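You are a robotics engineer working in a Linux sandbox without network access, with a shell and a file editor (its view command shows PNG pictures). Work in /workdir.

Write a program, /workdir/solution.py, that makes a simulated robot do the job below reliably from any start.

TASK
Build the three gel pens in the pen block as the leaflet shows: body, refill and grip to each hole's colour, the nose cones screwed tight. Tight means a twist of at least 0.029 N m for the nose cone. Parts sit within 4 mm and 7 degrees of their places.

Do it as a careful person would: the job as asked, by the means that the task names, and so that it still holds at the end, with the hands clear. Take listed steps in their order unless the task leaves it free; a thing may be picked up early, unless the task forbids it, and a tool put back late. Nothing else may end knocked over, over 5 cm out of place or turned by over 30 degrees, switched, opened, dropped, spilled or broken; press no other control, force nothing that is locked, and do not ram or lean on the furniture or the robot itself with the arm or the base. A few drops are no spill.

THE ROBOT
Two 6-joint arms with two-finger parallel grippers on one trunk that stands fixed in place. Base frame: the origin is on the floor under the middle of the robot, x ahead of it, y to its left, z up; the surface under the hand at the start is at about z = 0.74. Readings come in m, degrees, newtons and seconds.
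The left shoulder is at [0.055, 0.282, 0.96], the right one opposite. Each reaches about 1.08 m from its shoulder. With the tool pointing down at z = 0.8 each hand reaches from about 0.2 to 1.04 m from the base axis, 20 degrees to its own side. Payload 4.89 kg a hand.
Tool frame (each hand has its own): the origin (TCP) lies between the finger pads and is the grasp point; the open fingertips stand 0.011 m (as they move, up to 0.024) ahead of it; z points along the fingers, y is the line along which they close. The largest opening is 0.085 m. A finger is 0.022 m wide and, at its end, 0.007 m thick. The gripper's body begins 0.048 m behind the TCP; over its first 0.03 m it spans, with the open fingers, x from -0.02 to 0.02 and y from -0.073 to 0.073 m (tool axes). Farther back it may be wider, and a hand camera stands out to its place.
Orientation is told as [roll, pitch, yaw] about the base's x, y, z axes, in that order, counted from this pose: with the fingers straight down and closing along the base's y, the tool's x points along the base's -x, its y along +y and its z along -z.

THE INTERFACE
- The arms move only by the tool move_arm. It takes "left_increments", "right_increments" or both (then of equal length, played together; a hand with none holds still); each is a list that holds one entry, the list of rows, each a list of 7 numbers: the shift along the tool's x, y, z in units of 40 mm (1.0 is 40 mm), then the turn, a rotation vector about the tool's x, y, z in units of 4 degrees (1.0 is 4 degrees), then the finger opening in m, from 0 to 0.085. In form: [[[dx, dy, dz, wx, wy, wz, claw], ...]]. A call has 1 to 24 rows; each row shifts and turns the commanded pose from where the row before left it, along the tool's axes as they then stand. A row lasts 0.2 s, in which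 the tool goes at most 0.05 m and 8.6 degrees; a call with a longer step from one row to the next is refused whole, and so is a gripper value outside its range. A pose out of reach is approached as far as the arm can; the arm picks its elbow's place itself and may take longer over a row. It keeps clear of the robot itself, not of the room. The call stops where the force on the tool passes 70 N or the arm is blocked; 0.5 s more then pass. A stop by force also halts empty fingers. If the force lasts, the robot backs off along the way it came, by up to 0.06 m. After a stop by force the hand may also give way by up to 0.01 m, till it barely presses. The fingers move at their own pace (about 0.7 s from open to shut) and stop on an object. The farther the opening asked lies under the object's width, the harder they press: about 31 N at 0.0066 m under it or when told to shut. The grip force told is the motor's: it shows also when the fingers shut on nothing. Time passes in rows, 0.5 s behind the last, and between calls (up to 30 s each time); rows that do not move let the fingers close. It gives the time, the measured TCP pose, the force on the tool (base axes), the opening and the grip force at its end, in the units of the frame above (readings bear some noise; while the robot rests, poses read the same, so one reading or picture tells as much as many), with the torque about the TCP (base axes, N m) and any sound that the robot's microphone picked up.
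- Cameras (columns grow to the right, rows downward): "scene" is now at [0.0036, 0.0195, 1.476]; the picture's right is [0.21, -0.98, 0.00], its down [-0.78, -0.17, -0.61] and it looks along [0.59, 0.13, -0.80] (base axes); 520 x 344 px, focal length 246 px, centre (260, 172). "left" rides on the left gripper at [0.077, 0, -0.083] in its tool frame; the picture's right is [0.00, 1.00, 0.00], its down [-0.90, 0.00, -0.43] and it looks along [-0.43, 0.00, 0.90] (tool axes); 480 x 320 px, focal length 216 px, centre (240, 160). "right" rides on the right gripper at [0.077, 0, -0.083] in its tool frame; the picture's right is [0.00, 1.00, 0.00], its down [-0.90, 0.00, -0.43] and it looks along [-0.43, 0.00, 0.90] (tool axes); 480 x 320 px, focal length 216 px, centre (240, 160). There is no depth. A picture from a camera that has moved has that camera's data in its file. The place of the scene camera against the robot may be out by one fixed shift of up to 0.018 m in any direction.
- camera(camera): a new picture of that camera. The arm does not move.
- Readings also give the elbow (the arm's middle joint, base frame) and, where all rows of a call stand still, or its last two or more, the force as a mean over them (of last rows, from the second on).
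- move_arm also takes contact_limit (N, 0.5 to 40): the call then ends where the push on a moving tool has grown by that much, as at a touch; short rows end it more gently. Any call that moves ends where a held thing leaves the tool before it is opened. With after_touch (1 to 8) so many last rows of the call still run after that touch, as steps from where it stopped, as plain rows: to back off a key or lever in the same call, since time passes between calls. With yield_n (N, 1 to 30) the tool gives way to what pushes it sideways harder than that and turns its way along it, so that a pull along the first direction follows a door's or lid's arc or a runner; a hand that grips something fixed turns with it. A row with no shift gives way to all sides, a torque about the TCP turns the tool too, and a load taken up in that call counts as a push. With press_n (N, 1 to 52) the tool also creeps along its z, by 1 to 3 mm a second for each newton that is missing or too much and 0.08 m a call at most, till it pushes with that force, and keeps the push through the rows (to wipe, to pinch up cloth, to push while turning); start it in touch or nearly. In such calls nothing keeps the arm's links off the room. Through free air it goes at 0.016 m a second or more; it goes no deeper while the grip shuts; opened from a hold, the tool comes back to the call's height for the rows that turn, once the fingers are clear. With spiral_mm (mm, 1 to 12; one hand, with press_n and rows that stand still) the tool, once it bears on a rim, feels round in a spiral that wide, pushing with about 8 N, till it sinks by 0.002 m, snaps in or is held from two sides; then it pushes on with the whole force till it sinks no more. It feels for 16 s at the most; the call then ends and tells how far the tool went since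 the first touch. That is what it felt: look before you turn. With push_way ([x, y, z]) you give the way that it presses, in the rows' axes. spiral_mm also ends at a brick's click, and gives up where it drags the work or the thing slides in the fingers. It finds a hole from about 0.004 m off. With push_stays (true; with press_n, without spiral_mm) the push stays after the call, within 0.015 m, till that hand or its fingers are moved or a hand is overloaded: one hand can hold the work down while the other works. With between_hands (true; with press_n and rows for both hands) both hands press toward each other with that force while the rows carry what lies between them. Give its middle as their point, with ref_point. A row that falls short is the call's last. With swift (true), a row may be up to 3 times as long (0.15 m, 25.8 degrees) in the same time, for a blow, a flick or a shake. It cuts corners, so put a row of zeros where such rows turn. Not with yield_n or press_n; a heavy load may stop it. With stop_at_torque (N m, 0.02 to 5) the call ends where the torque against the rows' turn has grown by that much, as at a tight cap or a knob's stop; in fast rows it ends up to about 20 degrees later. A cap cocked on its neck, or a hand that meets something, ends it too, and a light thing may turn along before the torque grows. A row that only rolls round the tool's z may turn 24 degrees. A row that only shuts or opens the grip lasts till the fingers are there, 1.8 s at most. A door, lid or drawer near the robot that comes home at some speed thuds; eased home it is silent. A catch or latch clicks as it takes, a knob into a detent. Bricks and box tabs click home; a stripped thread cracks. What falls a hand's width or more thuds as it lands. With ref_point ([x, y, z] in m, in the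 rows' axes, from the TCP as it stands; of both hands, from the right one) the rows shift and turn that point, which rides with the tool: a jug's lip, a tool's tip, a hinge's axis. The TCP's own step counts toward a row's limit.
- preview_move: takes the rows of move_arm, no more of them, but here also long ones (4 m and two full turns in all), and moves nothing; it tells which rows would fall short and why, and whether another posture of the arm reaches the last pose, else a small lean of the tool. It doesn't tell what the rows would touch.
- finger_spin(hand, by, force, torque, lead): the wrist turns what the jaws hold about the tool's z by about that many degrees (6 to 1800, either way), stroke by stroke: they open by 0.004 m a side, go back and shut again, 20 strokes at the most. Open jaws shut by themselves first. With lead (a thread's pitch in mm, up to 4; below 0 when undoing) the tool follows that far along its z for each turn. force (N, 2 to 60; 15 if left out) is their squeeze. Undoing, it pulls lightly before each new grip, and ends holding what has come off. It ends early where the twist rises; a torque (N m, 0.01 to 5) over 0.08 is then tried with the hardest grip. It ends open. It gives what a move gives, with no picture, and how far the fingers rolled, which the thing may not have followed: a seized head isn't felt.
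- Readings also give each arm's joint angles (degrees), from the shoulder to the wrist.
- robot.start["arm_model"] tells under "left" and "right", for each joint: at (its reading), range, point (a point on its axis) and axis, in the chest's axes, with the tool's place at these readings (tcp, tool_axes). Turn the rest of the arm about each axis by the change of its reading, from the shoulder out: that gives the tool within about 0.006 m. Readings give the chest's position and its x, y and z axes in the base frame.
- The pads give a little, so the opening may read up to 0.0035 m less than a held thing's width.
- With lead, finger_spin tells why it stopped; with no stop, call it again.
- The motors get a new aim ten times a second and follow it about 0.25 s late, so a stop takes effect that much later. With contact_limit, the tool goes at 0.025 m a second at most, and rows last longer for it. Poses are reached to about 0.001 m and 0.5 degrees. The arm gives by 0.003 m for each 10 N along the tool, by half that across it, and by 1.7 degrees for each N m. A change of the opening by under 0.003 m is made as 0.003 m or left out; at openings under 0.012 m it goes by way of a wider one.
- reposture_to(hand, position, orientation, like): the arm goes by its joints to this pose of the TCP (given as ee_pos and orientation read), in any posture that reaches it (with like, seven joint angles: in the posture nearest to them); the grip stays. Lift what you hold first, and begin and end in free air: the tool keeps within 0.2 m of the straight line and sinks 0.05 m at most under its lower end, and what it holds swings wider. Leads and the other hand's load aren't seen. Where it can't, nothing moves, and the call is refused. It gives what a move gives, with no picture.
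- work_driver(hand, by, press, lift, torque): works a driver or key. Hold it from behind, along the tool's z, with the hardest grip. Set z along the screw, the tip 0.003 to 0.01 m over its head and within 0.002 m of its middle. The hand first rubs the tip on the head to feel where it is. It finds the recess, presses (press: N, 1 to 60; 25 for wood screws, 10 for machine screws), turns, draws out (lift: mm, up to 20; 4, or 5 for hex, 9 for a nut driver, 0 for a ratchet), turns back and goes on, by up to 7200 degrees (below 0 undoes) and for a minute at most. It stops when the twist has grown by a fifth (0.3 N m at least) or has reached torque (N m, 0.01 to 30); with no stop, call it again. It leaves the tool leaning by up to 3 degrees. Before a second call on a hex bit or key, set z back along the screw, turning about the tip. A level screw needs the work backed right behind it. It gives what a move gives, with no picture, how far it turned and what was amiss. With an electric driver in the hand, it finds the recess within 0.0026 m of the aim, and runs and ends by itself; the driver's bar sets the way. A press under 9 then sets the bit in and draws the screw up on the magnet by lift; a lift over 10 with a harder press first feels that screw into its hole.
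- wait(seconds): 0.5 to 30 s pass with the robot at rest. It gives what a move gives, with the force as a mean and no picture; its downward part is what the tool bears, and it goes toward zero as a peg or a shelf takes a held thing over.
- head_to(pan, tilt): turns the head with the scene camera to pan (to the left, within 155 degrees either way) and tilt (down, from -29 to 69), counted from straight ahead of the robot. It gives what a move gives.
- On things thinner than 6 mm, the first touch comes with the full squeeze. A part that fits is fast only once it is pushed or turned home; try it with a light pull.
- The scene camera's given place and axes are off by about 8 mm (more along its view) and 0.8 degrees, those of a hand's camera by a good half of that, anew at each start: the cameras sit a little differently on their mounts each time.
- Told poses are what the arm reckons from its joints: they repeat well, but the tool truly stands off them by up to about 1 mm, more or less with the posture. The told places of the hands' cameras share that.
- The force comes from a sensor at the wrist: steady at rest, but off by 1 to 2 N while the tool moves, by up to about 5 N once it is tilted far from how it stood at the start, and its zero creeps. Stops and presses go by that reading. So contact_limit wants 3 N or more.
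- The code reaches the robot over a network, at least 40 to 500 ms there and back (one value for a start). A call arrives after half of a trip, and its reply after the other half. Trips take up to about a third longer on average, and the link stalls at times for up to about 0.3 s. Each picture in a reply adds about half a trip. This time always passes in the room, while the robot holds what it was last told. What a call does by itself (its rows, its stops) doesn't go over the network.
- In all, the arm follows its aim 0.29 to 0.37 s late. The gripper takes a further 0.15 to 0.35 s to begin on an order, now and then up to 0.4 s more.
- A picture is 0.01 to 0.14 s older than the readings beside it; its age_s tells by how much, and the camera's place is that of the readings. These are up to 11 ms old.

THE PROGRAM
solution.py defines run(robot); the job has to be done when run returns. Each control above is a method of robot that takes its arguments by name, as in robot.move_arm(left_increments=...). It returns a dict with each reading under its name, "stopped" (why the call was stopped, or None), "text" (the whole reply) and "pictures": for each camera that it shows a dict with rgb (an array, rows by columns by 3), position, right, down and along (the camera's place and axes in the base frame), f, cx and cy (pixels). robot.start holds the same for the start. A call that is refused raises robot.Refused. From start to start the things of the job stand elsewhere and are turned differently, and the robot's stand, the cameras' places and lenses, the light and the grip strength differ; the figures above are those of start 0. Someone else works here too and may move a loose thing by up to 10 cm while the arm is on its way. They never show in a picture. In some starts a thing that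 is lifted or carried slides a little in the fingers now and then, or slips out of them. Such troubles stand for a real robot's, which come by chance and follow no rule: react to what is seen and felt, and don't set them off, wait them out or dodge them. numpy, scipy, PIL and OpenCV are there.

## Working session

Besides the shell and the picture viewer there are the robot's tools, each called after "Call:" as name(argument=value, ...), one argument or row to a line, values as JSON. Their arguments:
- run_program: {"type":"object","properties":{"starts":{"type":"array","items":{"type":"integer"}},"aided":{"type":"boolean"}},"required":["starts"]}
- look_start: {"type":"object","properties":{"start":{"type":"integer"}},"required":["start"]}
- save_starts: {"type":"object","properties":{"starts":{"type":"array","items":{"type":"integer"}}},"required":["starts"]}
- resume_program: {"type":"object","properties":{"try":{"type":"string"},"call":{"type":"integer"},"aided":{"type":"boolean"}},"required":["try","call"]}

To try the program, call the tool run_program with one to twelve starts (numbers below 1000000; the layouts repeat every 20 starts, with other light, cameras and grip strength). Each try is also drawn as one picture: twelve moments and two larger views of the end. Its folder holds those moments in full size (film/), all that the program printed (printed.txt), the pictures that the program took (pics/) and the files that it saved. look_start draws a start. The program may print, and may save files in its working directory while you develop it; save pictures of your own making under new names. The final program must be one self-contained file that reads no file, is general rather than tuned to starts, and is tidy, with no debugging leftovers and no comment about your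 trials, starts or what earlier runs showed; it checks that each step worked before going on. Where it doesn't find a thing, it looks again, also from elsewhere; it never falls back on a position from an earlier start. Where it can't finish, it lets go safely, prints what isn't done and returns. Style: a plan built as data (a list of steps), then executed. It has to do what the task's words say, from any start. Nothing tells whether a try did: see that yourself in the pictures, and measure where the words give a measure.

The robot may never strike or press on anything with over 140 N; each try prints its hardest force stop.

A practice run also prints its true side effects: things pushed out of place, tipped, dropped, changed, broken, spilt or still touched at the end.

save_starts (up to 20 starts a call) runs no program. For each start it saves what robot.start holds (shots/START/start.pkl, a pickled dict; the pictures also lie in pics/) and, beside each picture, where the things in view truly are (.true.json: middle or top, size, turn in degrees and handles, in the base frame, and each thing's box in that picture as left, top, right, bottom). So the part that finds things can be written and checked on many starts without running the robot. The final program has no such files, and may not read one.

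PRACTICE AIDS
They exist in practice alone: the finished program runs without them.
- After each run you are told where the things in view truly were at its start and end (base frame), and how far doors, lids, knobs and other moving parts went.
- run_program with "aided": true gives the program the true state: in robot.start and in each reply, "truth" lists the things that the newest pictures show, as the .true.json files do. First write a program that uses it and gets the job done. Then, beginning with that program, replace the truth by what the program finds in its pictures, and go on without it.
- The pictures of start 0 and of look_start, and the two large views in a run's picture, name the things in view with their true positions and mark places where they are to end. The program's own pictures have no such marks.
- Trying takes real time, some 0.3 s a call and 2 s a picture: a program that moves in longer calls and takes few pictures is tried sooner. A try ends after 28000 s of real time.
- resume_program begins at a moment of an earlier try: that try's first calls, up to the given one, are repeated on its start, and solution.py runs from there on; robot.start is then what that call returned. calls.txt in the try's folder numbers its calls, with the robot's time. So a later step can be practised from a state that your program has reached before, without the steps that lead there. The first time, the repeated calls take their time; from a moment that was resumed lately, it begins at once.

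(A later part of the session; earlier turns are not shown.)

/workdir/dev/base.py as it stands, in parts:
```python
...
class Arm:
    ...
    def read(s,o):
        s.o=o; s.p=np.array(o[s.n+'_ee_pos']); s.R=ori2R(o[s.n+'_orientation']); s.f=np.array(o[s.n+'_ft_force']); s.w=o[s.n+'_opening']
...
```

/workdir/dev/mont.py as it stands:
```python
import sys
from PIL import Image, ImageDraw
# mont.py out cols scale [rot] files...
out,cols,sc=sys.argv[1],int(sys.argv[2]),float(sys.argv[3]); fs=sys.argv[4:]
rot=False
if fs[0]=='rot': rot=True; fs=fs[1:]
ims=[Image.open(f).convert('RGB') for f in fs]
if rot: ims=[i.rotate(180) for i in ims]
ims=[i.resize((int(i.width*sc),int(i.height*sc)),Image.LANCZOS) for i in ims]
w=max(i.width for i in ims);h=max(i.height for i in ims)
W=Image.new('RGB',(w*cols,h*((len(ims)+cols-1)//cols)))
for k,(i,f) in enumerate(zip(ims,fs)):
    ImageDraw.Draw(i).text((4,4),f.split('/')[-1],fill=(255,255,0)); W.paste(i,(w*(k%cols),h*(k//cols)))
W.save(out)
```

View /workdir/view/a.png

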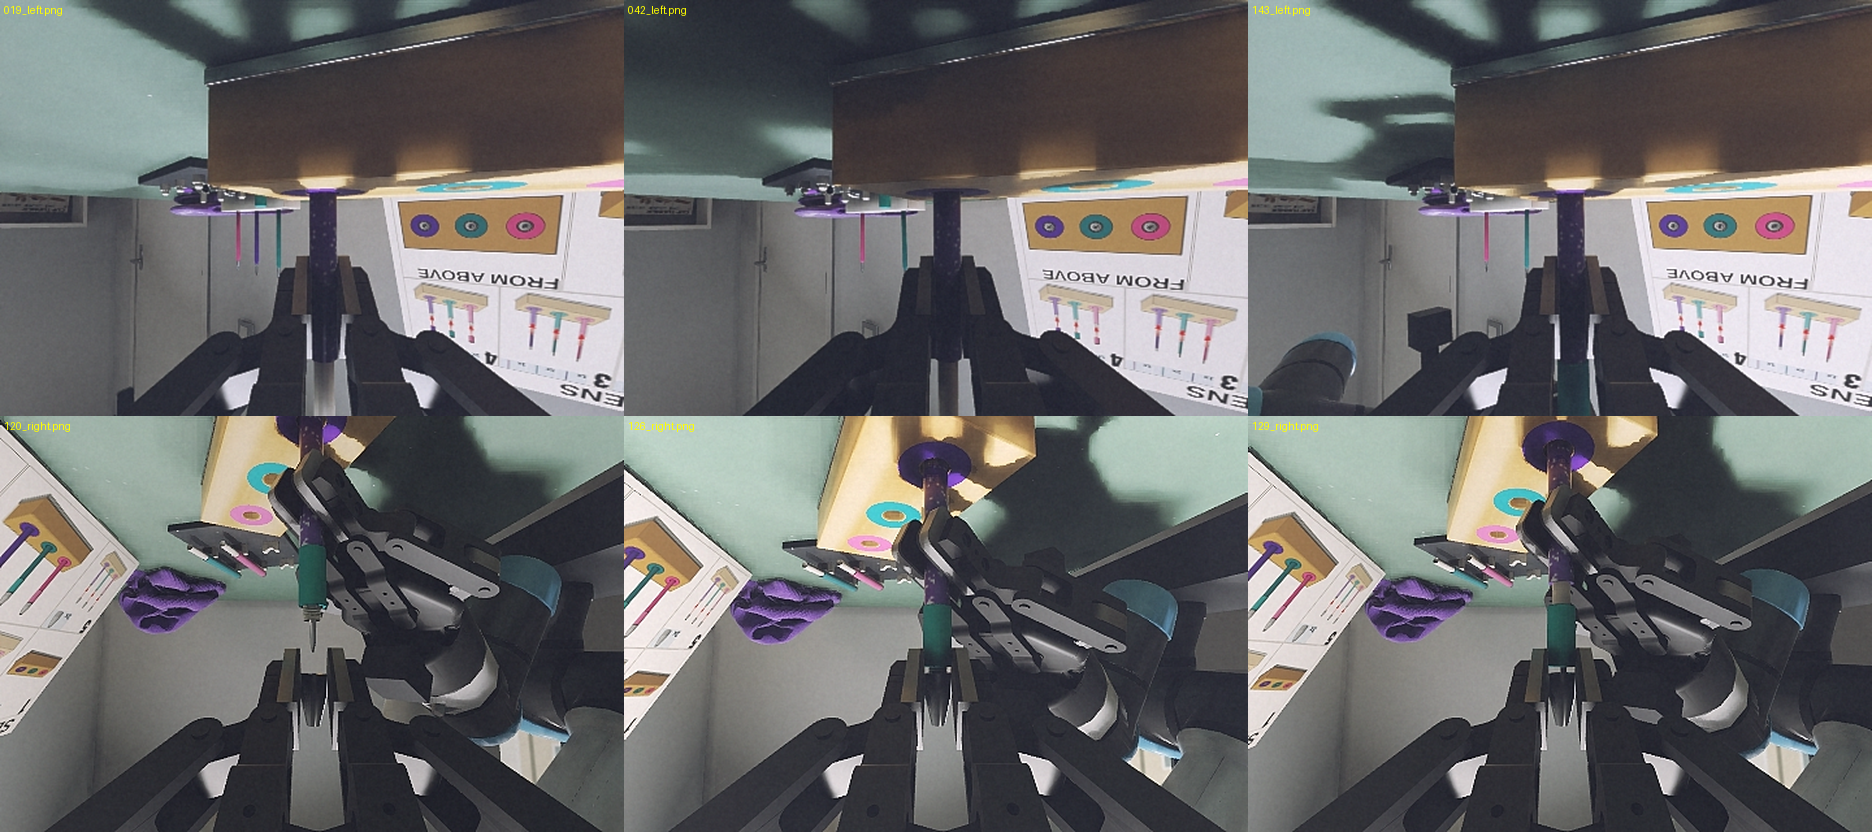

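```bash
cd /workdir; python3 - <<'EOF'
import json,pickle,numpy as np
for s in range(20):
    T={}
    for c in ('scene','left','right'):
        for t in json.load(open(f'shots/{s}/pics/000_{c}.true.json'))['things']:
            T[(t['name'],tuple(t['centre']))]=t
    st=pickle.load(open(f'shots/{s}/start.pkl','rb'))
    g=lambda n:[t for k,t in T.items() if k[0]==n] or [dict(centre=[0,0],yaw=0)]
    b=g('pen block')[0]; bo=g('pen parts board')[0]; lf=g('gel pen leaflet')[0]
    u=np.array([np.cos(np.radians(b['yaw'])),np.sin(np.radians(b['yaw']))])
    far=max(np.linalg.norm(np.array(b['centre'][:2])+k*.055*u-[.06,-.42]) for k in(-1,1))
    print(s,'blk',b['centre'][:2],b['yaw'],'far %.2f'%far,'board',bo['centre'][:2],bo['yaw'],'leaf',lf['centre'][:2],lf['yaw'],st['chest position'][2],st['pictures']['left']['f'],st['pictures']['right']['f'],np.round(st['left_ee_pos'],2),np.round(st['right_ee_pos'],2))
EOF
python3 dev/mont.py view/a.png 5 .74 shots/{0..19}/pics/000_scene.png
```

```text
0 blk [0.489, 0.162] -112.0 far 0.78 board [0.555, -0.108] -86.0 leaf [0.78, 0.237] -101.0 0.9601 215.7 215.7 [0.54 0.27 1.03] [ 0.52 -0.28  1.06]
1 blk [0.545, 0.144] -125.0 far 0.80 board [0.543, -0.084] -86.0 leaf [0.771, 0.131] -93.0 0.96 215.7 215.7 [0.67 0.29 1.03] [ 0.54 -0.25  1.05]
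2 blk [0.529, 0.193] 117.0 far 0.80 board [0.547, -0.031] -88.0 leaf [0, 0] 0 0.9602 215.7 215.7 [0.58 0.3  1.08] [ 0.63 -0.22  1.  ]
3 blk [0.587, 0.152] -175.0 far 0.82 board [0.604, -0.056] -79.0 leaf [0.833, 0.179] -87.0 0.9599 215.7 215.7 [0.55 0.32 1.1 ] [ 0.53 -0.18  1.07]
4 blk [0.584, 0.187] -178.0 far 0.84 board [0.615, -0.087] -83.0 leaf [0, 0] 0 0.9599 215.7 215.7 [0.59 0.32 1.04] [ 0.53 -0.18  1.04]
5 blk [0.535, 0.168] 132.0 far 0.77 board [0.601, -0.091] -96.0 leaf [0, 0] 0 0.96 215.7 215.7 [0.53 0.18 0.99] [ 0.67 -0.31  1.01]
6 blk [0.59, 0.144] 76.0 far 0.82 board [0, 0] 0 leaf [0, 0] 0 0.96 215.7 215.7 [0.5  0.25 1.05] [ 0.57 -0.28  1.1 ]
7 blk [0.647, 0.173] 48.0 far 0.89 board [0.661, -0.044] -95.0 leaf [0.909, 0.203] -94.0 0.96 215.7 215.7 [0.62 0.39 1.01] [ 0.54 -0.15  1.09]
8 blk [0.61, 0.132] -131.0 far 0.83 board [0.597, -0.069] -89.0 leaf [0.845, 0.227] -98.0 0.96 215.7 215.7 [0.58 0.33 1.06] [ 0.56 -0.22  1.09]
9 blk [0.607, 0.14] -168.0 far 0.83 board [0, 0] 0 leaf [0, 0] 0 0.9601 215.7 215.7 [0.59 0.16 1.07] [ 0.64 -0.38  1.01]
10 blk [0.511, 0.121] -52.0 far 0.72 board [0.55, -0.08] -90.0 leaf [0.783, 0.227] -98.0 0.9601 215.7 215.7 [0.54 0.16 1.03] [ 0.57 -0.25  1.09]
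11 blk [0.589, 0.068] -170.0 far 0.77 board [0.597, -0.208] -98.0 leaf [0.851, -0.065] -94.0 0.96 215.7 215.7 [0.6  0.09 1.02] [ 0.5  -0.42  1.04]
12 blk [0.535, 0.13] -178.0 far 0.77 board [0, 0] 0 leaf [0.785, 0.169] -82.0 0.9599 215.7 215.7 [0.62 0.26 1.07] [ 0.65 -0.39  1.  ]
13 blk [0.616, 0.128] 4.0 far 0.82 board [0.596, -0.1] -84.0 leaf [0, 0] 0 0.9602 215.7 215.7 [0.52 0.22 1.05] [ 0.61 -0.24  1.  ]
14 blk [0.622, 0.259] -42.0 far 0.89 board [0.6, 0.02] -90.0 leaf [0, 0] 0 0.9601 215.7 215.7 [0.55 0.37 1.04] [ 0.54 -0.15  1.02]
15 blk [0.515, 0.142] -84.0 far 0.76 board [0, 0] 0 leaf [0.792, 0.175] -95.0 0.9602 215.7 215.7 [0.67 0.31 1.06] [ 0.64 -0.35  1.01]
16 blk [0.516, 0.165] -2.0 far 0.78 board [0.56, -0.107] -81.0 leaf [0, 0] 0 0.96 215.7 215.7 [0.54 0.16 1.09] [ 0.61 -0.25  1.09]
17 blk [0.515, 0.295] 11.0 far 0.89 board [0.549, 0.0] -90.0 leaf [0.815, 0.343] -75.0 0.9601 215.7 215.7 [0.58 0.39 1.  ] [ 0.54 -0.16  1.04]
18 blk [0.561, 0.223] 140.0 far 0.82 board [0.6, 0.02] -90.0 leaf [0, 0] 0 0.96 215.7 215.7 [0.6  0.42 1.05] [ 0.54 -0.15  1.09]
19 blk [0.529, 0.139] -83.0 far 0.77 board [0, 0] 0 leaf [0.817, 0.132] -85.0 0.9601 215.7 215.7 [0.59 0.21 1.02] [ 0.65 -0.25  1.06]
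```

View /workdir/view/a.png

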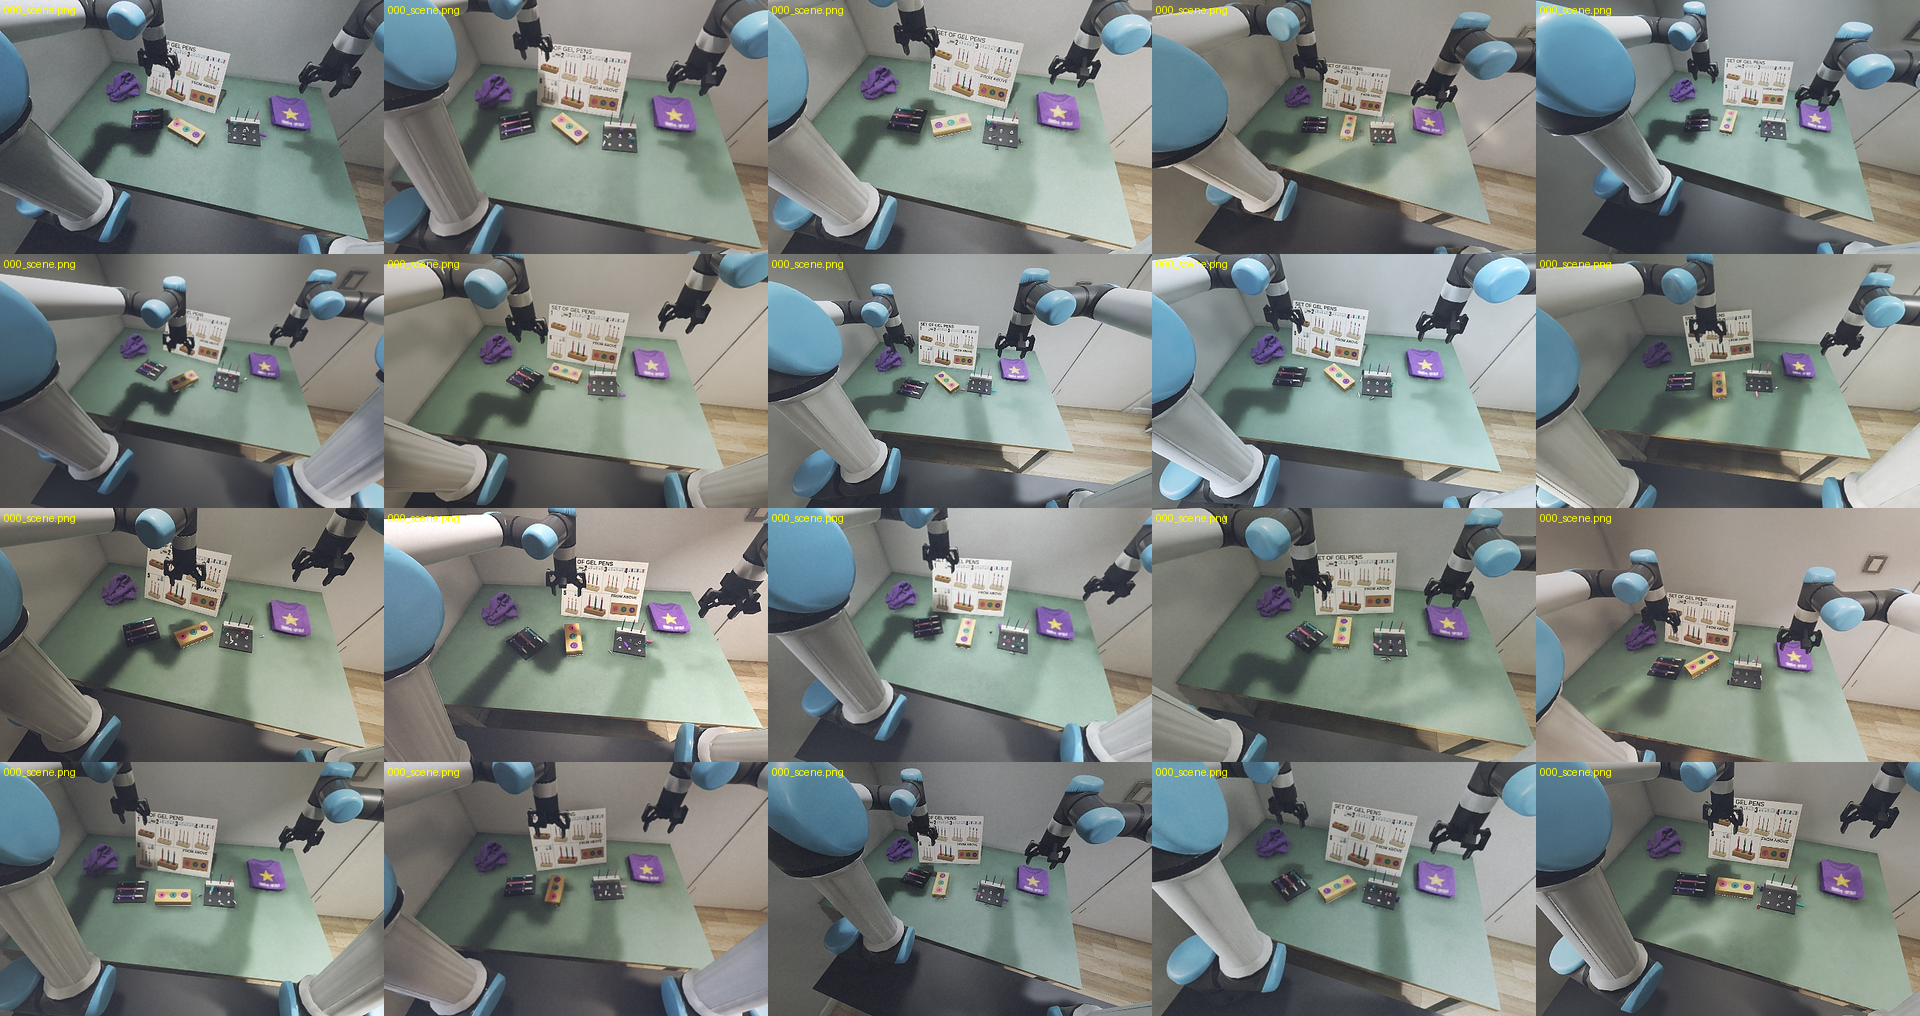

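```bash
cd /workdir; mkdir -p src; cat > src/p1_geometry.py <<'EOF'
"""Builds three gel pens in the pen block: bodies, then refills, then grips, then nose cones."""
from dataclasses import dataclass, replace
from itertools import combinations, permutations, product

import cv2
import numpy as np
from scipy import ndimage, optimize
from scipy.spatial.transform import Rotation

UP = np.array([0.0, 0.0, 1.0])
FLIP = np.diag([-1.0, 1.0, -1.0])
TABLE = 0.74


class Trouble(Exception):
    """A step cannot go on as it was planned."""


# ---------------------------------------------------------------- geometry

def unit(v):
    v = np.asarray(v, float)
    return v / np.maximum(np.linalg.norm(v, axis=-1, keepdims=True), 1e-12)


def dist(a, b):
    return float(np.linalg.norm(np.subtract(a, b)))


def flat_dist(a, b):
    return dist(a[:2], b[:2])


def at_height(point, z):
    return np.array([point[0], point[1], z])


def heading(degrees):
    return np.array([np.cos(np.radians(degrees)), np.sin(np.radians(degrees)), 0.0])


def bearing(v):
    return float(np.degrees(np.arctan2(v[1], v[0])))


def angle_between(a, b):
    return float(np.degrees(np.arccos(np.clip(unit(a) @ unit(b), -1, 1))))


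def turn(vector):
    return Rotation.from_rotvec(vector).as_matrix()


def turn_of(matrix):
    return Rotation.from_matrix(matrix).as_rotvec()


def yawed(degrees):
    return turn(UP * np.radians(degrees))


def attitude(yaw, pitch=0.0, roll=0.0):
    """Tool axes. With pitch below 0 the fingers point toward yaw and the camera hangs low."""
    return Rotation.from_euler("xyz", [roll, pitch, yaw], degrees=True).as_matrix() @ FLIP


def frame_along(axis):
    """Axes whose z is the given one and whose y is level."""
    z = unit(axis)
    y = np.cross(UP, z)
    y = unit(y) if np.linalg.norm(y) > 1e-6 else np.array([0.0, 1.0, 0.0])
    return np.column_stack([np.cross(y, z), y, z])


@dataclass
class Box:
    """A box with rounded edges; with no width it is a rod with round ends."""
    centre: np.ndarray
    axes: np.ndarray
    half: np.ndarray
    round: float = 0.0

    def moved(self, position, axes):
        return Box(position + axes @ self.centre, axes @ self.axes, self.half, self.round)

    def distance(self, points):
        out = np.abs((points - self.centre) @ self.axes) - self.half
        return np.sqrt((np.maximum(out, 0) ** 2).sum(-1)) + np.minimum(out.max(-1), 0) - self.round

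    def corners(self):
        signs = np.array(list(product((-1, 1), repeat=3)))
        return self.centre + (signs * (self.half + self.round)) @ self.axes.T

    def balls(self, pitch):
        """Rows of x, y, z, radius that trace the surface."""
        lines = [np.linspace(-h, h, int(np.ceil(2 * h / pitch)) + 1) for h in self.half]
        grid = np.array(list(product(*lines)))
        grid = grid[(np.abs(grid) >= self.half - 1e-9).any(1)]
        return np.column_stack([self.centre + grid @ self.axes.T, np.full(len(grid), self.round)])


def slab(low, high, rounding=0.0):
    low, high = np.array(low, float), np.array(high, float)
    return Box((low + high) / 2, np.eye(3), np.abs(high - low) / 2 - rounding, rounding)


def rod(a, b, radius):
    a, b = np.array(a, float), np.array(b, float)
    return Box((a + b) / 2, frame_along(b - a), np.array([0, 0, dist(a, b) / 2]), radius)


def clearance(balls, boxes):
    """Least gap between each set of balls (sets x balls x 4) and the boxes, capped at 5 cm."""
    points, radii = balls[..., :3].reshape(-1, 3), balls[..., 3].ravel()
    gaps = np.full(len(points), 0.05)
    for box in boxes:
        reach = np.linalg.norm(box.half) + box.round + 0.05
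        near = np.flatnonzero(((points - box.centre) ** 2).sum(1) < (reach + radii) ** 2)
        gaps[near] = np.minimum(gaps[near], box.distance(points[near]) - radii[near])
    return gaps.reshape(balls.shape[:-1]).min(-1)


# ---------------------------------------------------------------- the hand and the arm

PAD_HALF_WIDTH = 0.011
PAD_LENGTH = 0.0375
CAMERA_AT = np.array([0.077, 0.0, -0.083])
CAMERA_ALONG = unit([-0.43, 0.0, 0.90])
WIDE = 0.085


def fingertip(opening):
    """How far the fingertips stand ahead of the TCP; they swing on a link."""
    return float(np.sqrt(0.0575 ** 2 - (opening / 2 - 0.0057) ** 2) - 0.033)


def hand_shape(opening):
    """The gripper in tool axes, as pairs of a box and the room to leave round it."""
    gap, tip = opening / 2, fingertip(opening)
    shape = [(rod((0, 0, -0.098), (0, 0, -0.15), 0.04), 0.008),
             (slab((-0.021, -0.04, -0.1), (0.021, 0.04, -0.048), 0.008), 0.005),
             (slab(CAMERA_AT + (-0.02, -0.017, -0.03), CAMERA_AT + (0.026, 0.017, 0.007), 0.006), 0.006),
             (rod((0.03, 0, -0.11), CAMERA_AT + (0, 0, -0.015), 0.008), 0.006)]
    for side in (-1, 1):
        knuckle = (0, side * (gap + 0.025), tip - 0.051)
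        elbow = (0, side * (0.055 + 0.18 * gap), -0.064 - 0.5 * gap)
        shape += [(slab((-0.011, side * gap, tip - PAD_LENGTH), (0.011, side * (gap + 0.0075), tip)), 0.0),
                  (slab((-0.011, side * gap, tip - 0.05), (0.011, side * (gap + 0.0135), tip - 0.018)), 0.001),
                  (slab((-0.0195, side * gap, tip - 0.066), (0.0195, side * (gap + 0.016), tip - 0.049), 0.004), 0.002)]
        for a, b, width in ((knuckle, (0, side * (gap + 0.008), tip - 0.04), 0.008), (knuckle, elbow, 0.013),
                            (elbow, (0, side * 0.03, -0.083), 0.008),
                            ((0, side * (gap + 0.007), tip - 0.058), (0, side * 0.013, -0.077), 0.013)):
            link = rod(a, b, 0.007)
            shape.append((replace(link, half=link.half + (0, width, 0)), 0.003))
    return shape


def hand_balls(opening):
    return np.vstack([box.balls(0.008 if room < 0.002 else 0.014) + (0, 0, 0, room)
                      for box, room in hand_shape(opening)])


class Chain:
    """Forward and inverse kinematics of one arm, for many poses at once."""

    def __init__(self, model, chest, chest_axes):
        used = [i for i, (low, high) in enumerate(model["range"]) if high > low]
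        self.used = used
        self.at = np.radians(model["at"])[used]
        self.limits = np.radians(model["range"])[used]
        self.axes = unit(np.array(model["axis"])[used] @ chest_axes)
        self.points = chest + np.array(model["point"])[used] @ chest_axes
        self.tcp = chest + np.array(model["tcp"]) @ chest_axes
        self.tool = Rotation.from_matrix((np.array(model["tool_axes"]) @ chest_axes).T).as_matrix()
        # At zero readings the upper arm, the forearm and the first wrist link lie in one known plane.
        _, _, joints, axes = self.forward(np.zeros((1, 6)))
        joints, axes = joints[0], axes[0]
        self.base, self.signs = joints[0], np.sign([axes[0, 2], axes[4, 0]])
        self.upper, self.fore = joints[2, 2] - joints[1, 2], joints[3, 2] - joints[2, 2]
        self.link, self.offset = joints[5, 0] - joints[3, 0], joints[4, 1] - joints[0, 1]
        self.hand = float((self.tcp - self.points[4]) @ self.tool[:, 2])

    def forward(self, q):
        """TCP, tool axes, and a point and the axis of each joint."""
        spin, shift = np.tile(np.eye(3), (len(q), 1, 1)), np.zeros((len(q), 3))
        joints, axes = [], []
        for i, (point, axis) in enumerate(zip(self.points, self.axes)):
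            joints.append(spin @ point + shift)
            axes.append(spin @ axis)
            spin = spin @ turn((q[:, i] - self.at[i])[:, None] * axis)
            shift = joints[-1] - spin @ point
        return spin @ self.tcp + shift, spin @ self.tool, np.stack(joints, 1), np.stack(axes, 1)

    def inverse(self, positions, axes):
        """Joint angles with the elbow up, and how many degrees are left to the nearest limit."""
        along = axes[:, :, 2]
        wrist = positions - self.hand * along - self.base
        radius = np.sqrt(np.maximum(wrist[:, 0] ** 2 + wrist[:, 1] ** 2 - self.offset ** 2, 1e-9))
        pan = np.arctan2(wrist[:, 1], wrist[:, 0]) - np.arctan2(self.offset, radius)
        ahead = along[:, 0] * np.cos(pan) + along[:, 1] * np.sin(pan)
        aside = along[:, 1] * np.cos(pan) - along[:, 0] * np.sin(pan)
        rise = np.arctan2(ahead, -along[:, 2])
        out, high = radius - self.link * np.cos(rise), wrist[:, 2] - self.link * np.sin(rise)
        cosine = (out ** 2 + high ** 2 - self.upper ** 2 - self.fore ** 2) / (2 * self.upper * self.fore)
        elbow = np.arccos(np.clip(cosine, -1, 1))
        lift = np.arctan2(out, high) - np.arctan2(self.fore * np.sin(elbow), self.upper + self.fore * np.cos(elbow))
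        q = np.column_stack([pan * self.signs[0], lift, elbow, lift + elbow + rise,
                             np.pi / 2 + self.signs[1] * np.arcsin(np.clip(aside, -1, 1)), np.zeros(len(pan))])
        _, reached, _, joint_axes = self.forward(q)
        q[:, 5] = np.arctan2((np.cross(reached[:, :, 0], axes[:, :, 0]) * joint_axes[:, 5]).sum(1),
                             (reached[:, :, 0] * axes[:, :, 0]).sum(1))
        spare = np.minimum(q - self.limits[:, 0], self.limits[:, 1] - q)
        spare[:, 2] = np.minimum(spare[:, 2], elbow - np.radians(14))
        spare[:, 4] = np.minimum(q[:, 4], np.pi - q[:, 4]) - np.radians(20)
        return q, np.degrees(spare.min(1))

    def links(self, q):
        """The arm's links as (one end, other end, radius), the hand left out."""
        tcp, tool, joints, axes = self.forward(q)
        inward = axes[:, 1] * np.sign(self.offset)
        elbow, wrist = joints[:, 2], joints[:, 4]
        return [(joints[:, 1], elbow + 0.138 * inward, 0.068), (elbow + 0.15 * inward, elbow, 0.068),
                (elbow, joints[:, 3], 0.05), (joints[:, 3] - 0.02 * inward, wrist + 0.025 * inward, 0.048),
                (wrist - 0.025 * self.signs[1] * axes[:, 4], tcp - self.hand * tool[:, :, 2], 0.048),
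                (tcp - (self.hand + 0.025) * tool[:, :, 2], tcp - 0.15 * tool[:, :, 2], 0.046)]
EOF
cat > dev/t_chain.py <<'EOF'
import pickle,json,sys,glob
exec(open('src/p1_geometry.py').read())
st=pickle.load(open('shots/0/start.pkl','rb'))
ch={h:Chain(st['arm_model'][h],np.array(st['chest position']),np.array(st['chest axes'])) for h in ('left','right')}
for h,c in ch.items():
    print(h,c.base,c.signs,c.upper,c.fore,c.link,c.offset,c.hand)
    q=np.radians(np.random.uniform([-40,0,60,100,40,-170],[60,50,140,200,140,170],(200,6)))
    p,R,_,_=c.forward(q); q2,sp=c.inverse(p,R); e=np.abs(np.degrees(q2-q)).max(1); print(np.median(e),e.max())
print(np.degrees(ch['left'].inverse(np.array([[.4627,.1158,.8285]]),attitude(-40.8,-61.9,.6)[None])[0]),'[7.5, 50.5, 147.7, 255.8, 61.5, -17.1]')
print(np.degrees(ch['right'].inverse(np.array([[.4685,.1101,.9061]]),attitude(-134.5,0,-.4)[None])[0]),'[40.7, 29.4, 88.3, 117.6, 89.6, 175.2]')
print(len(hand_balls(.03)))
def overlay(f,boxes,sc=3):
    j=json.load(open(f[:-4]+'.json')); im=cv2.resize(cv2.imread(f),None,fx=sc,fy=sc,interpolation=cv2.INTER_CUBIC)
    im=(255*(im/255.)**.7).astype(np.uint8)
    A=np.array([j['right'],j['down'],j['along']])
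    for b in boxes:
        B=b.balls(.004); d=unit(np.random.randn(60,3)); P=(B[:,None,:3]+B[:,None,3:]*d).reshape(-1,3)
        c=(P-j['position'])@A.T; c=c[c[:,2]>.01]
        if len(c)<3: continue
        uv=(c[:,:2]/c[:,2:]*j['f']+[j['cx'],j['cy']])*sc
        cv2.polylines(im,[cv2.convexHull(uv.astype(np.int32))],True,(0,255,255),1)
    return im
f=sorted(glob.glob('runs/014_start0/pics/*right.png'))[4]
print(json.load(open(f[:-4]+'.json')))
pl,Rl=np.array([.4622,.1161,.8288]),attitude(-40.3,-62,0)
q=ch['left'].inverse(pl[None],Rl[None])[0]
bx=[b.moved(pl,Rl) for b,_ in hand_shape(.0115)]+[rod(a[0],b[0],r) for a,b,r in ch['left'].links(q)]
bx+=[b.moved(np.array([.4698,.0904,.9188]),attitude(95,-58)) for b,_ in hand_shape(.0129)[4:]]
cv2.imwrite('view/a.png',overlay(f,bx))
EOF
python3 dev/t_chain.py
```

```text
left [0.0601 0.42   0.9601] [-1.  1.] 0.4249977001023748 0.391972460484161 0.10000385036958753 -0.13405864629345077 0.24203253779242404
0.01408336807582488 0.01994411043165104
right [ 0.0601 -0.42    0.9601] [ 1. -1.] 0.4250011707697301 0.39202098156761345 0.09998115723949108 0.1339413296993595 0.24203576151904865
0.014806524170395192 0.0299184830324726
[[  7.47690217  50.5144201  147.70912541 255.84623122  61.58670464
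  -17.11122623]] [7.5, 50.5, 147.7, 255.8, 61.5, -17.1]
[[ 40.69518381  29.3635806   88.35016531 117.68024072  89.60140569
  175.19372451]] [40.7, 29.4, 88.3, 117.6, 89.6, 175.2]
446
{'position': [0.4805, -0.0202, 0.8959], 'right': [-0.9963, -0.0867, 0.0018], 'down': [-0.0078, 0.1093, 0.994], 'along': [-0.0864, 0.9903, -0.1095], 'f': 215.7, 'cx': 240.0, 'cy': 160.0, 'age_s': 0.021}
```

View /workdir/view/a.png

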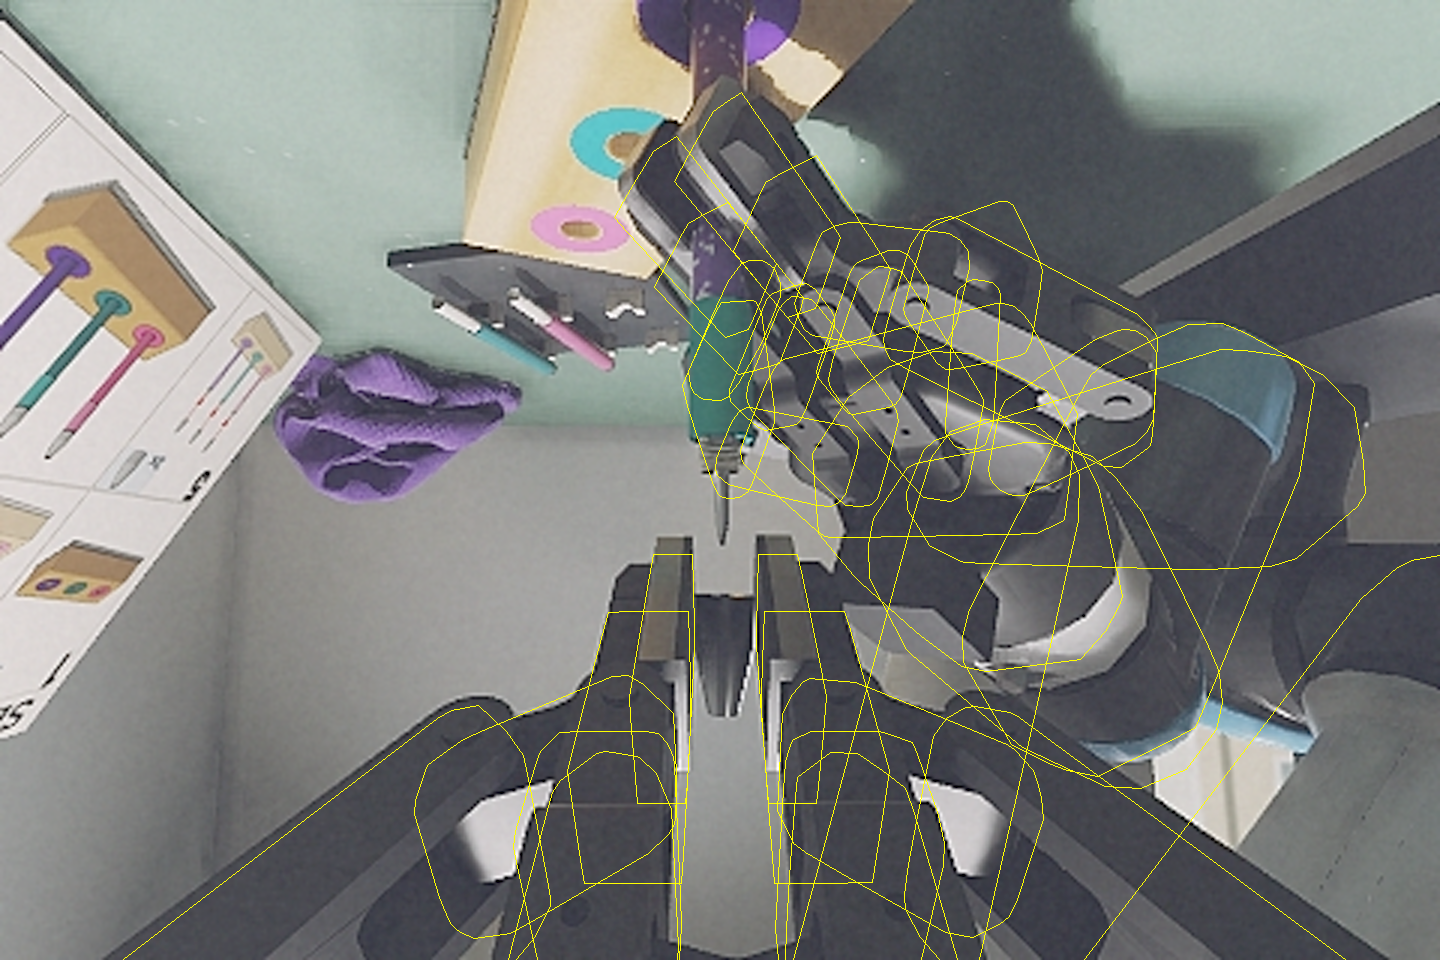

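```bash
cd /workdir; python3 - <<'EOF'
s=open('src/p1_geometry.py').read()
s=s.replace("(0.011, side * (gap + 0.0135), tip - 0.018)), 0.001)","(0.011, side * (gap + 0.0135), tip - 0.009)), 0.0005)")
s=s.replace("((knuckle, (0, side * (gap + 0.008), tip - 0.04), 0.008), (knuckle, elbow, 0.013),","((knuckle, (0, side * (gap + 0.009), tip - 0.022), 0.005), (knuckle, elbow, 0.013),")
s=s.replace("(joints[:, 3] - 0.02 * inward, wrist + 0.025 * inward, 0.048)","(joints[:, 3] - 0.03 * inward, wrist + 0.025 * inward, 0.05)")
open('src/p1_geometry.py','w').write(s)
EOF
cat > src/p2_motion.py <<'EOF'


class Arm:
    """One arm: its readings, its commanded pose and its moves.

    Poses are kept in the frame of the work; `bias` is what this arm's readings are off by."""

    def __init__(self, robot, name):
        start = robot.start
        self.robot, self.name = robot, name
        self.side = 1 if name == "left" else -1
        self.chain = Chain(start["arm_model"][name], np.array(start["chest position"]), np.array(start["chest axes"]))
        self.bias = np.zeros(3)
        self.lens = np.zeros(6)
        self.load = None
        self.read(start)
        self.aim, self.aim_axes, self.claw = self.position, self.axes, min(self.opening, WIDE)

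    def read(self, reply):
        def value(key):
            return np.array(reply[f"{self.name}_{key}"], float)
        roll, pitch, yaw = value("orientation")
        self.position, self.axes = value("ee_pos") - self.bias, attitude(yaw, pitch, roll)
        self.opening, self.squeeze = float(value("opening")), float(value("grasp_force"))
        self.force, self.moment = value("ft_force"), value("moment")
        self.q = np.radians(value("joint angles"))[self.chain.used]

    def rest_here(self, reply):
        """Takes the measured pose as the commanded one."""
        self.read(reply)
        self.aim, self.aim_axes = self.position, self.axes

    def play(self, rows, **options):
        reply = self.robot.move_arm(**{f"{self.name}_increments": [rows]}, **options)
        self.read(reply)
        return reply

    def set_claw(self, opening):
        self.claw = float(opening)
        self.play([[0.0] * 6 + [self.claw]])

    def follow(self, positions, axes, **options):
        """Goes through the poses, a row each. Tells why it stopped, or None."""
        rows = []
        for p, r in zip(positions, axes):
            shift, spin = self.aim_axes.T @ (p - self.aim), np.degrees(turn_of(self.aim_axes.T @ r))
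            rows.append([*map(float, shift / 0.04), *map(float, spin / 4), self.claw])
            self.aim, self.aim_axes = p, r
        for first in range(0, len(rows), 24):
            reply = self.play(rows[first:first + 24], **options)
            if reply["stopped"] or "out of reach" in reply["text"]:
                self.rest_here(reply)
                return reply["stopped"] or "out of reach"
        if "contact_limit" not in options:
            self.aim = (self.aim + self.position) / 2
            self.aim_axes = self.aim_axes @ turn(turn_of(self.aim_axes.T @ self.axes) / 2)
        return None

    def line(self, position, axes=None, speed=0.08, **options):
        """Goes straight to a pose that is near in attitude. Tells why it stopped, or None."""
        axes = self.aim_axes if axes is None else axes
        spin = turn_of(self.aim_axes.T @ axes)
        count = int(max(dist(position, self.aim) / (0.2 * speed), np.linalg.norm(spin) / np.radians(5))) + 1
        share = np.linspace(0, 1, count + 1)[1:, None]
        return self.follow(self.aim + share * (position - self.aim), self.aim_axes @ turn(share * spin), **options)

    def leg(self, start, goal):
        """Poses on a straight line; the hand turns the way that its joints allow."""
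        q = self.chain.inverse(np.array([start[0], goal[0]]), np.array([start[1], goal[1]]))[0]
        count = int(max(dist(start[0], goal[0]) / 0.02, np.abs(q[1] - q[0])[3:].sum() / np.radians(6))) + 2
        share = np.linspace(0, 1, count + 1)[1:, None]
        share = (share + share ** 2 * (3 - 2 * share)) / 2
        axes = self.chain.forward(q[0] + share * (q[1] - q[0]))[1]
        axes = axes @ turn(share * turn_of(axes[-1].T @ goal[1]))
        return start[0] + share * (goal[0] - start[0]), axes

    def shape(self, position=None, axes=None, opening=None):
        """The whole arm as boxes."""
        if position is None:
            position, axes, opening = self.position, self.axes, self.opening
        q = self.chain.inverse(position[None], axes[None])[0]
        return ([box.moved(position, axes) for box, _ in hand_shape(opening)]
                + [rod(a[0], b[0], radius) for a, b, radius in self.chain.links(q)])

    def room(self, positions, axes, opening, boxes, load=None):
        """For each pose the gap to the boxes (below 0 out of reach) and the degrees left in the joints."""
        q, spare = self.chain.inverse(positions, axes)
        gaps = np.full(len(q), -1.0)
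        local = hand_balls(opening)
        if load is not None:
            local = np.vstack([local, load.balls(0.008)])
        for chunk in np.array_split(np.flatnonzero(spare > 2), len(q) // 200 + 1):
            if not len(chunk):
                continue
            centres = [positions[chunk, None] + local[:, :3] @ axes[chunk].transpose(0, 2, 1)]
            radii = [local[:, 3]]
            for a, b, radius in self.chain.links(q[chunk]):
                share = np.linspace(0, 1, int(dist(a[0], b[0]) / 0.04) + 2)[:, None]
                centres.append(a[:, None] + share * (b - a)[:, None])
                radii.append(np.full(len(share), radius + 0.015))
            centres = np.concatenate(centres, 1)
            radii = np.broadcast_to(np.concatenate(radii)[:, None], (*centres.shape[:2], 1))
            gaps[chunk] = clearance(np.concatenate([centres, radii], 2), boxes)
        return gaps, spare

    def home(self):
        return np.array([0.38, 0.42 * self.side, TABLE + 0.3]), attitude(-10 * self.side)

    def route(self, position, axes, boxes):
        """The lowest clear way to a pose, as a list of legs, or None."""
        start, goal = (self.aim, self.aim_axes), (position, axes)
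        opening = self.opening if self.load is not None else self.claw
        ends = self.room(np.array([start[0], position]), np.array([start[1], axes]), opening, boxes, self.load)[0]
        lifts = sorted(product((0, 0.03, 0.07, 0.12, 0.2), repeat=2), key=sum)
        middle = (start[0] + position) / 2
        detours = [[], [(np.array([min(middle[0], 0.42), middle[1], TABLE + 0.26]), attitude(-20 * self.side))],
                   [self.home()]]
        for detour, (first, last) in product(detours, lifts):
            stops = [start] + [(start[0] + first * UP, start[1])] * bool(first) + detour
            stops += [(position + last * UP, axes)] * bool(last) + [goal]
            legs = [self.leg(a, b) for a, b in zip(stops, stops[1:])]
            points, turns = (np.concatenate(column) for column in zip(*legs))
            q, spare = self.chain.inverse(points, turns)
            if spare[1:].min() < 0 or np.abs(np.diff(q, axis=0)).max() > np.radians(20):
                continue
            wanted = np.minimum(0.012, np.minimum(
                max(ends[0], -0.01) - 0.002 + 0.1 * np.linalg.norm(points - start[0], axis=1),
                ends[1] - 0.002 + 0.1 * np.linalg.norm(points - position, axis=1)))
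            if (self.room(points, turns, opening, boxes, self.load)[0] >= wanted).all():
                return legs
        return None
EOF
cat > dev/collect.py <<'EOF'


import pickle
def run(robot):
    arms={n:Arm(robot,n) for n in ('left','right')}
    L,R=arms['left'],arms['right']
    T={}; out=[]
    def note(o):
        for t in o.get('truth',[]): T[(t['name'],tuple(np.round(t['centre'],2)))]=t
    def get(n): return [t for k,t in T.items() if k[0]==n]
    note(robot.start)
    for c,p in robot.start['pictures'].items(): out.append(dict(tag='start',cam=c,pic=p,truth=robot.start['truth']))
    def snap(cam,tag):
        o=robot.camera(camera=cam); note(o); a=arms.get(cam)
        out.append(dict(tag=tag,cam=cam,pic=o['pictures'][cam],truth=o['truth'],pose=a and (a.position,a.axes,a.opening)))
    boxes=[slab((-1,-2,0),(2,2,TABLE))]
    def travel(a,p,ax):
        o=R if a is L else L
        legs=a.route(p,ax,boxes+o.shape())
        if legs is None: print('no route',a.name,p); return False
        for l in legs:
            s=a.follow(*l)
            if s: print('stop',s[:200]); return False
        return True
    for a in (L,R): travel(a,*a.home())
    snap('scene','clear')
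    def box(t,extra=0,h=None):
        s=np.array(t['size'])/2+extra; c=np.array(t['centre'])
        if h: s[2]=h/2; c[2]=TABLE+h/2
        return Box(c,yawed(t['yaw']),s)
    blk=get('pen block')[0]
    lf=get('gel pen leaflet')
    boxes.append(box(lf[0]) if lf else slab((blk['centre'][0]+.16,-.3,0),(1.2,.6,1.01)))
    if not lf: print('no leaflet')
    boxes.append(box(blk))
    def look(a,target,d,yaw,pitch,roll=0,uv=(0,-.1),tag=''):
        o=R if a is L else L
        c=[(yaw+dy,pitch+dp) for dy in range(-60,61,15) for dp in (-30,-20,-10,0,10,20)]
        c.sort(key=lambda v:abs(v[0]-yaw)*.5+abs(v[1]-pitch))
        ax=np.array([attitude(y,p,roll) for y,p in c])
        ray=unit(CAMERA_ALONG+uv[0]*np.array([0,1,0])+uv[1]*np.array([-.9,0,-.43]))
        ps=np.array(target)-ax@(CAMERA_AT+d*ray)
        g,sp=a.room(ps,ax,WIDE,boxes+o.shape())
        for i in np.flatnonzero((g>.012)&(sp>5))[:3]:
            if travel(a,ps[i],ax[i]): snap(a.name,tag); return
        print('no view',tag,yaw,pitch)
    bc=np.array(blk['centre'])+[0,0,.021]
    for a in (L,R):
        y0=-25*a.side
        if a is R:
            for t in get('pen parts board')[:1]: boxes.append(box(t,0,.05))
            for t in get('gel refill'): boxes.append(box(t,.003))
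        for dy,p,r,d,uv in ((0,25,0,.26,(0,-.1)),(0,-25,0,.22,(0,-.1)),(-55,0,0,.2,(.3,-.2)),(-70,30,0,.22,(-.3,-.3)),(-20,10,20,.2,(0,.1)),(20,10,-20,.22,(-.4,-.1)),(70,30,0,.22,(.4,-.3)),(55,0,0,.2,(0,-.3))):
            if a is L and not get('gel refill'): boxes.append(slab((.4,-.4,0),(.8,bc[1]-.1,.87))); look(a,bc,d,y0+dy,p,r,uv,'block'); boxes.pop()
            else:
                extra=[box(t,.003) for t in get('gel refill')]; boxes+=extra
                look(a,bc,d,y0+dy,p,r,uv,'block'); del boxes[len(boxes)-len(extra):]
        if a is L:
            rest=get('pen rest')[0]; boxes.append(box(rest,0,.035))
            for y,p in ((0,25),(-70,0),(50,5)): look(a,rest['centre'],.22,y,p,tag='rest')
        else:
            bd=get('pen parts board')[0]; c=at_height(bd['centre'],.75); boxes.append(box(bd,0,.04)); boxes+=[box(t,.003) for t in get('gel refill')]
            for y,p,d in ((0,25,.3),(0,-10,.25),(70,0,.25),(-70,0,.25),(0,50,.27),(60,30,.22),(-60,30,.22)): look(a,c,d,y,p,tag='board')
            for t in get('nose cone')+get('pen grip'):
                for y,p in ((0,20),(70,-10),(-70,-10)): look(a,t['centre'],.16,y,p,tag=t['name']+str(t['centre']))
        travel(a,*a.home())
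    pickle.dump(dict(views=out,start={k:v for k,v in robot.start.items() if k!='pictures'}),open('data.pkl','wb'))
    print(len(out),'views')
EOF
cat src/p1_geometry.py src/p2_motion.py dev/collect.py > solution.py
```

```text
(no output)
```

Call:
run_program(
  starts=[20,27],
  aided=true,
)

```text
start 20: the program ran to its end; ended at 285 s after 117 calls; force stops 0; side effects: none; picture: runs/017_start20/film.png
truly, at the start (base frame, m): pen block middle [0.489, 0.162, 0.761], turned -112.0 degrees; gel pen body middle [0.537, 0.38, 0.766], turned -162.0 degrees; gel refill middle [0.608, -0.149, 0.808], turned 94.0 degrees; pen grip middle [0.603, -0.022, 0.754], turned 124.0 degrees; gel pen body middle [0.58, 0.393, 0.766], turned -162.0 degrees; gel refill middle [0.601, -0.059, 0.808], turned 94.0 degrees; pen grip middle [0.574, -0.059, 0.764], turned 90.0 degrees; gel pen body middle [0.494, 0.366, 0.766], turned -162.0 degrees; gel refill middle [0.605, -0.104, 0.808], turned 94.0 degrees; pen grip middle [0.559, -0.199, 0.746], turned -11.0 degrees; nose cone middle [0.526, -0.037, 0.755], turned 128.0 degrees; nose cone middle [0.53, -0.111, 0.755], turned -178.0 degrees; nose cone middle [0.573, -0.124, 0.755], turned -53.0 degrees; gel pen leaflet middle [0.78, 0.237, 0.873], turned -101.0 degrees; pen parts board middle [0.555, -0.108, 0.76], turned -86.0 degrees; pen rest middle [0.536, 0.38, 0.752], turned -72.0 degrees
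truly, at the end (base frame, m): pen block middle [0.489, 0.162, 0.761], turned -112.0 degrees; gel pen body middle [0.537, 0.38, 0.766], turned -162.0 degrees; gel pen body middle [0.58, 0.393, 0.766], turned -162.0 degrees; gel refill middle [0.601, -0.059, 0.808], turned 94.0 degrees; pen grip middle [0.574, -0.059, 0.764], turned 90.0 degrees; gel pen body middle [0.494, 0.366, 0.766], turned -162.0 degrees; nose cone middle [0.526, -0.037, 0.755], turned 128.0 degrees; nose cone middle [0.53, -0.111, 0.755], turned -178.0 degrees; pen rest middle [0.536, 0.38, 0.752], turned -72.0 degrees
no view nose cone[0.573, -0.124, 0.755] 0 20
no view pen grip[0.603, -0.022, 0.754] 0 20
no view pen grip[0.603, -0.022, 0.754] 70 -10
45 views

start 27: the program ran to its end; ended at 283 s after 121 calls; force stops 0; side effects: none; picture: runs/017_start27/film.png
truly, at the start (base frame, m): pen block middle [0.647, 0.174, 0.761], turned 48.0 degrees; gel pen body middle [0.589, 0.385, 0.766], turned 171.0 degrees; gel refill middle [0.707, -0.093, 0.808], turned 85.0 degrees; pen grip middle [0.609, 0.061, 0.746], turned 173.0 degrees; gel pen body middle [0.633, 0.377, 0.766], turned 171.0 degrees; gel refill middle [0.715, -0.003, 0.808], turned 85.0 degrees; pen grip middle [0.623, -0.133, 0.746], turned -3.0 degrees; gel pen body middle [0.544, 0.392, 0.766], turned 171.0 degrees; gel refill middle [0.711, -0.048, 0.808], turned 85.0 degrees; pen grip middle [0.609, -0.072, 0.764], turned 0.0 degrees; nose cone middle [0.69, 0.016, 0.755], turned -169.0 degrees; nose cone middle [0.58, -0.046, 0.745], turned -136.0 degrees; nose cone middle [0.66, 0.04, 0.75], turned 175.0 degrees; pen rest middle [0.589, 0.385, 0.752], turned -99.0 degrees; pen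 parts board middle [0.661, -0.043, 0.76], turned -95.0 degrees; folded purple t-shirt middle [0.83, -0.279, 0.771], turned -89.0 degrees
truly, at the end (base frame, m): pen block middle [0.647, 0.174, 0.761], turned 48.0 degrees; gel pen body middle [0.589, 0.385, 0.766], turned 171.0 degrees; pen grip middle [0.609, 0.061, 0.746], turned 173.0 degrees; gel pen body middle [0.633, 0.377, 0.766], turned 171.0 degrees; pen grip middle [0.623, -0.133, 0.746], turned -3.0 degrees; gel pen body middle [0.544, 0.392, 0.766], turned 171.0 degrees; pen grip middle [0.609, -0.072, 0.764], turned 0.0 degrees; nose cone middle [0.58, -0.046, 0.745], turned -136.0 degrees; nose cone middle [0.66, 0.04, 0.75], turned 175.0 degrees; pen rest middle [0.589, 0.385, 0.752], turned -99.0 degrees
no leaflet
48 views
```

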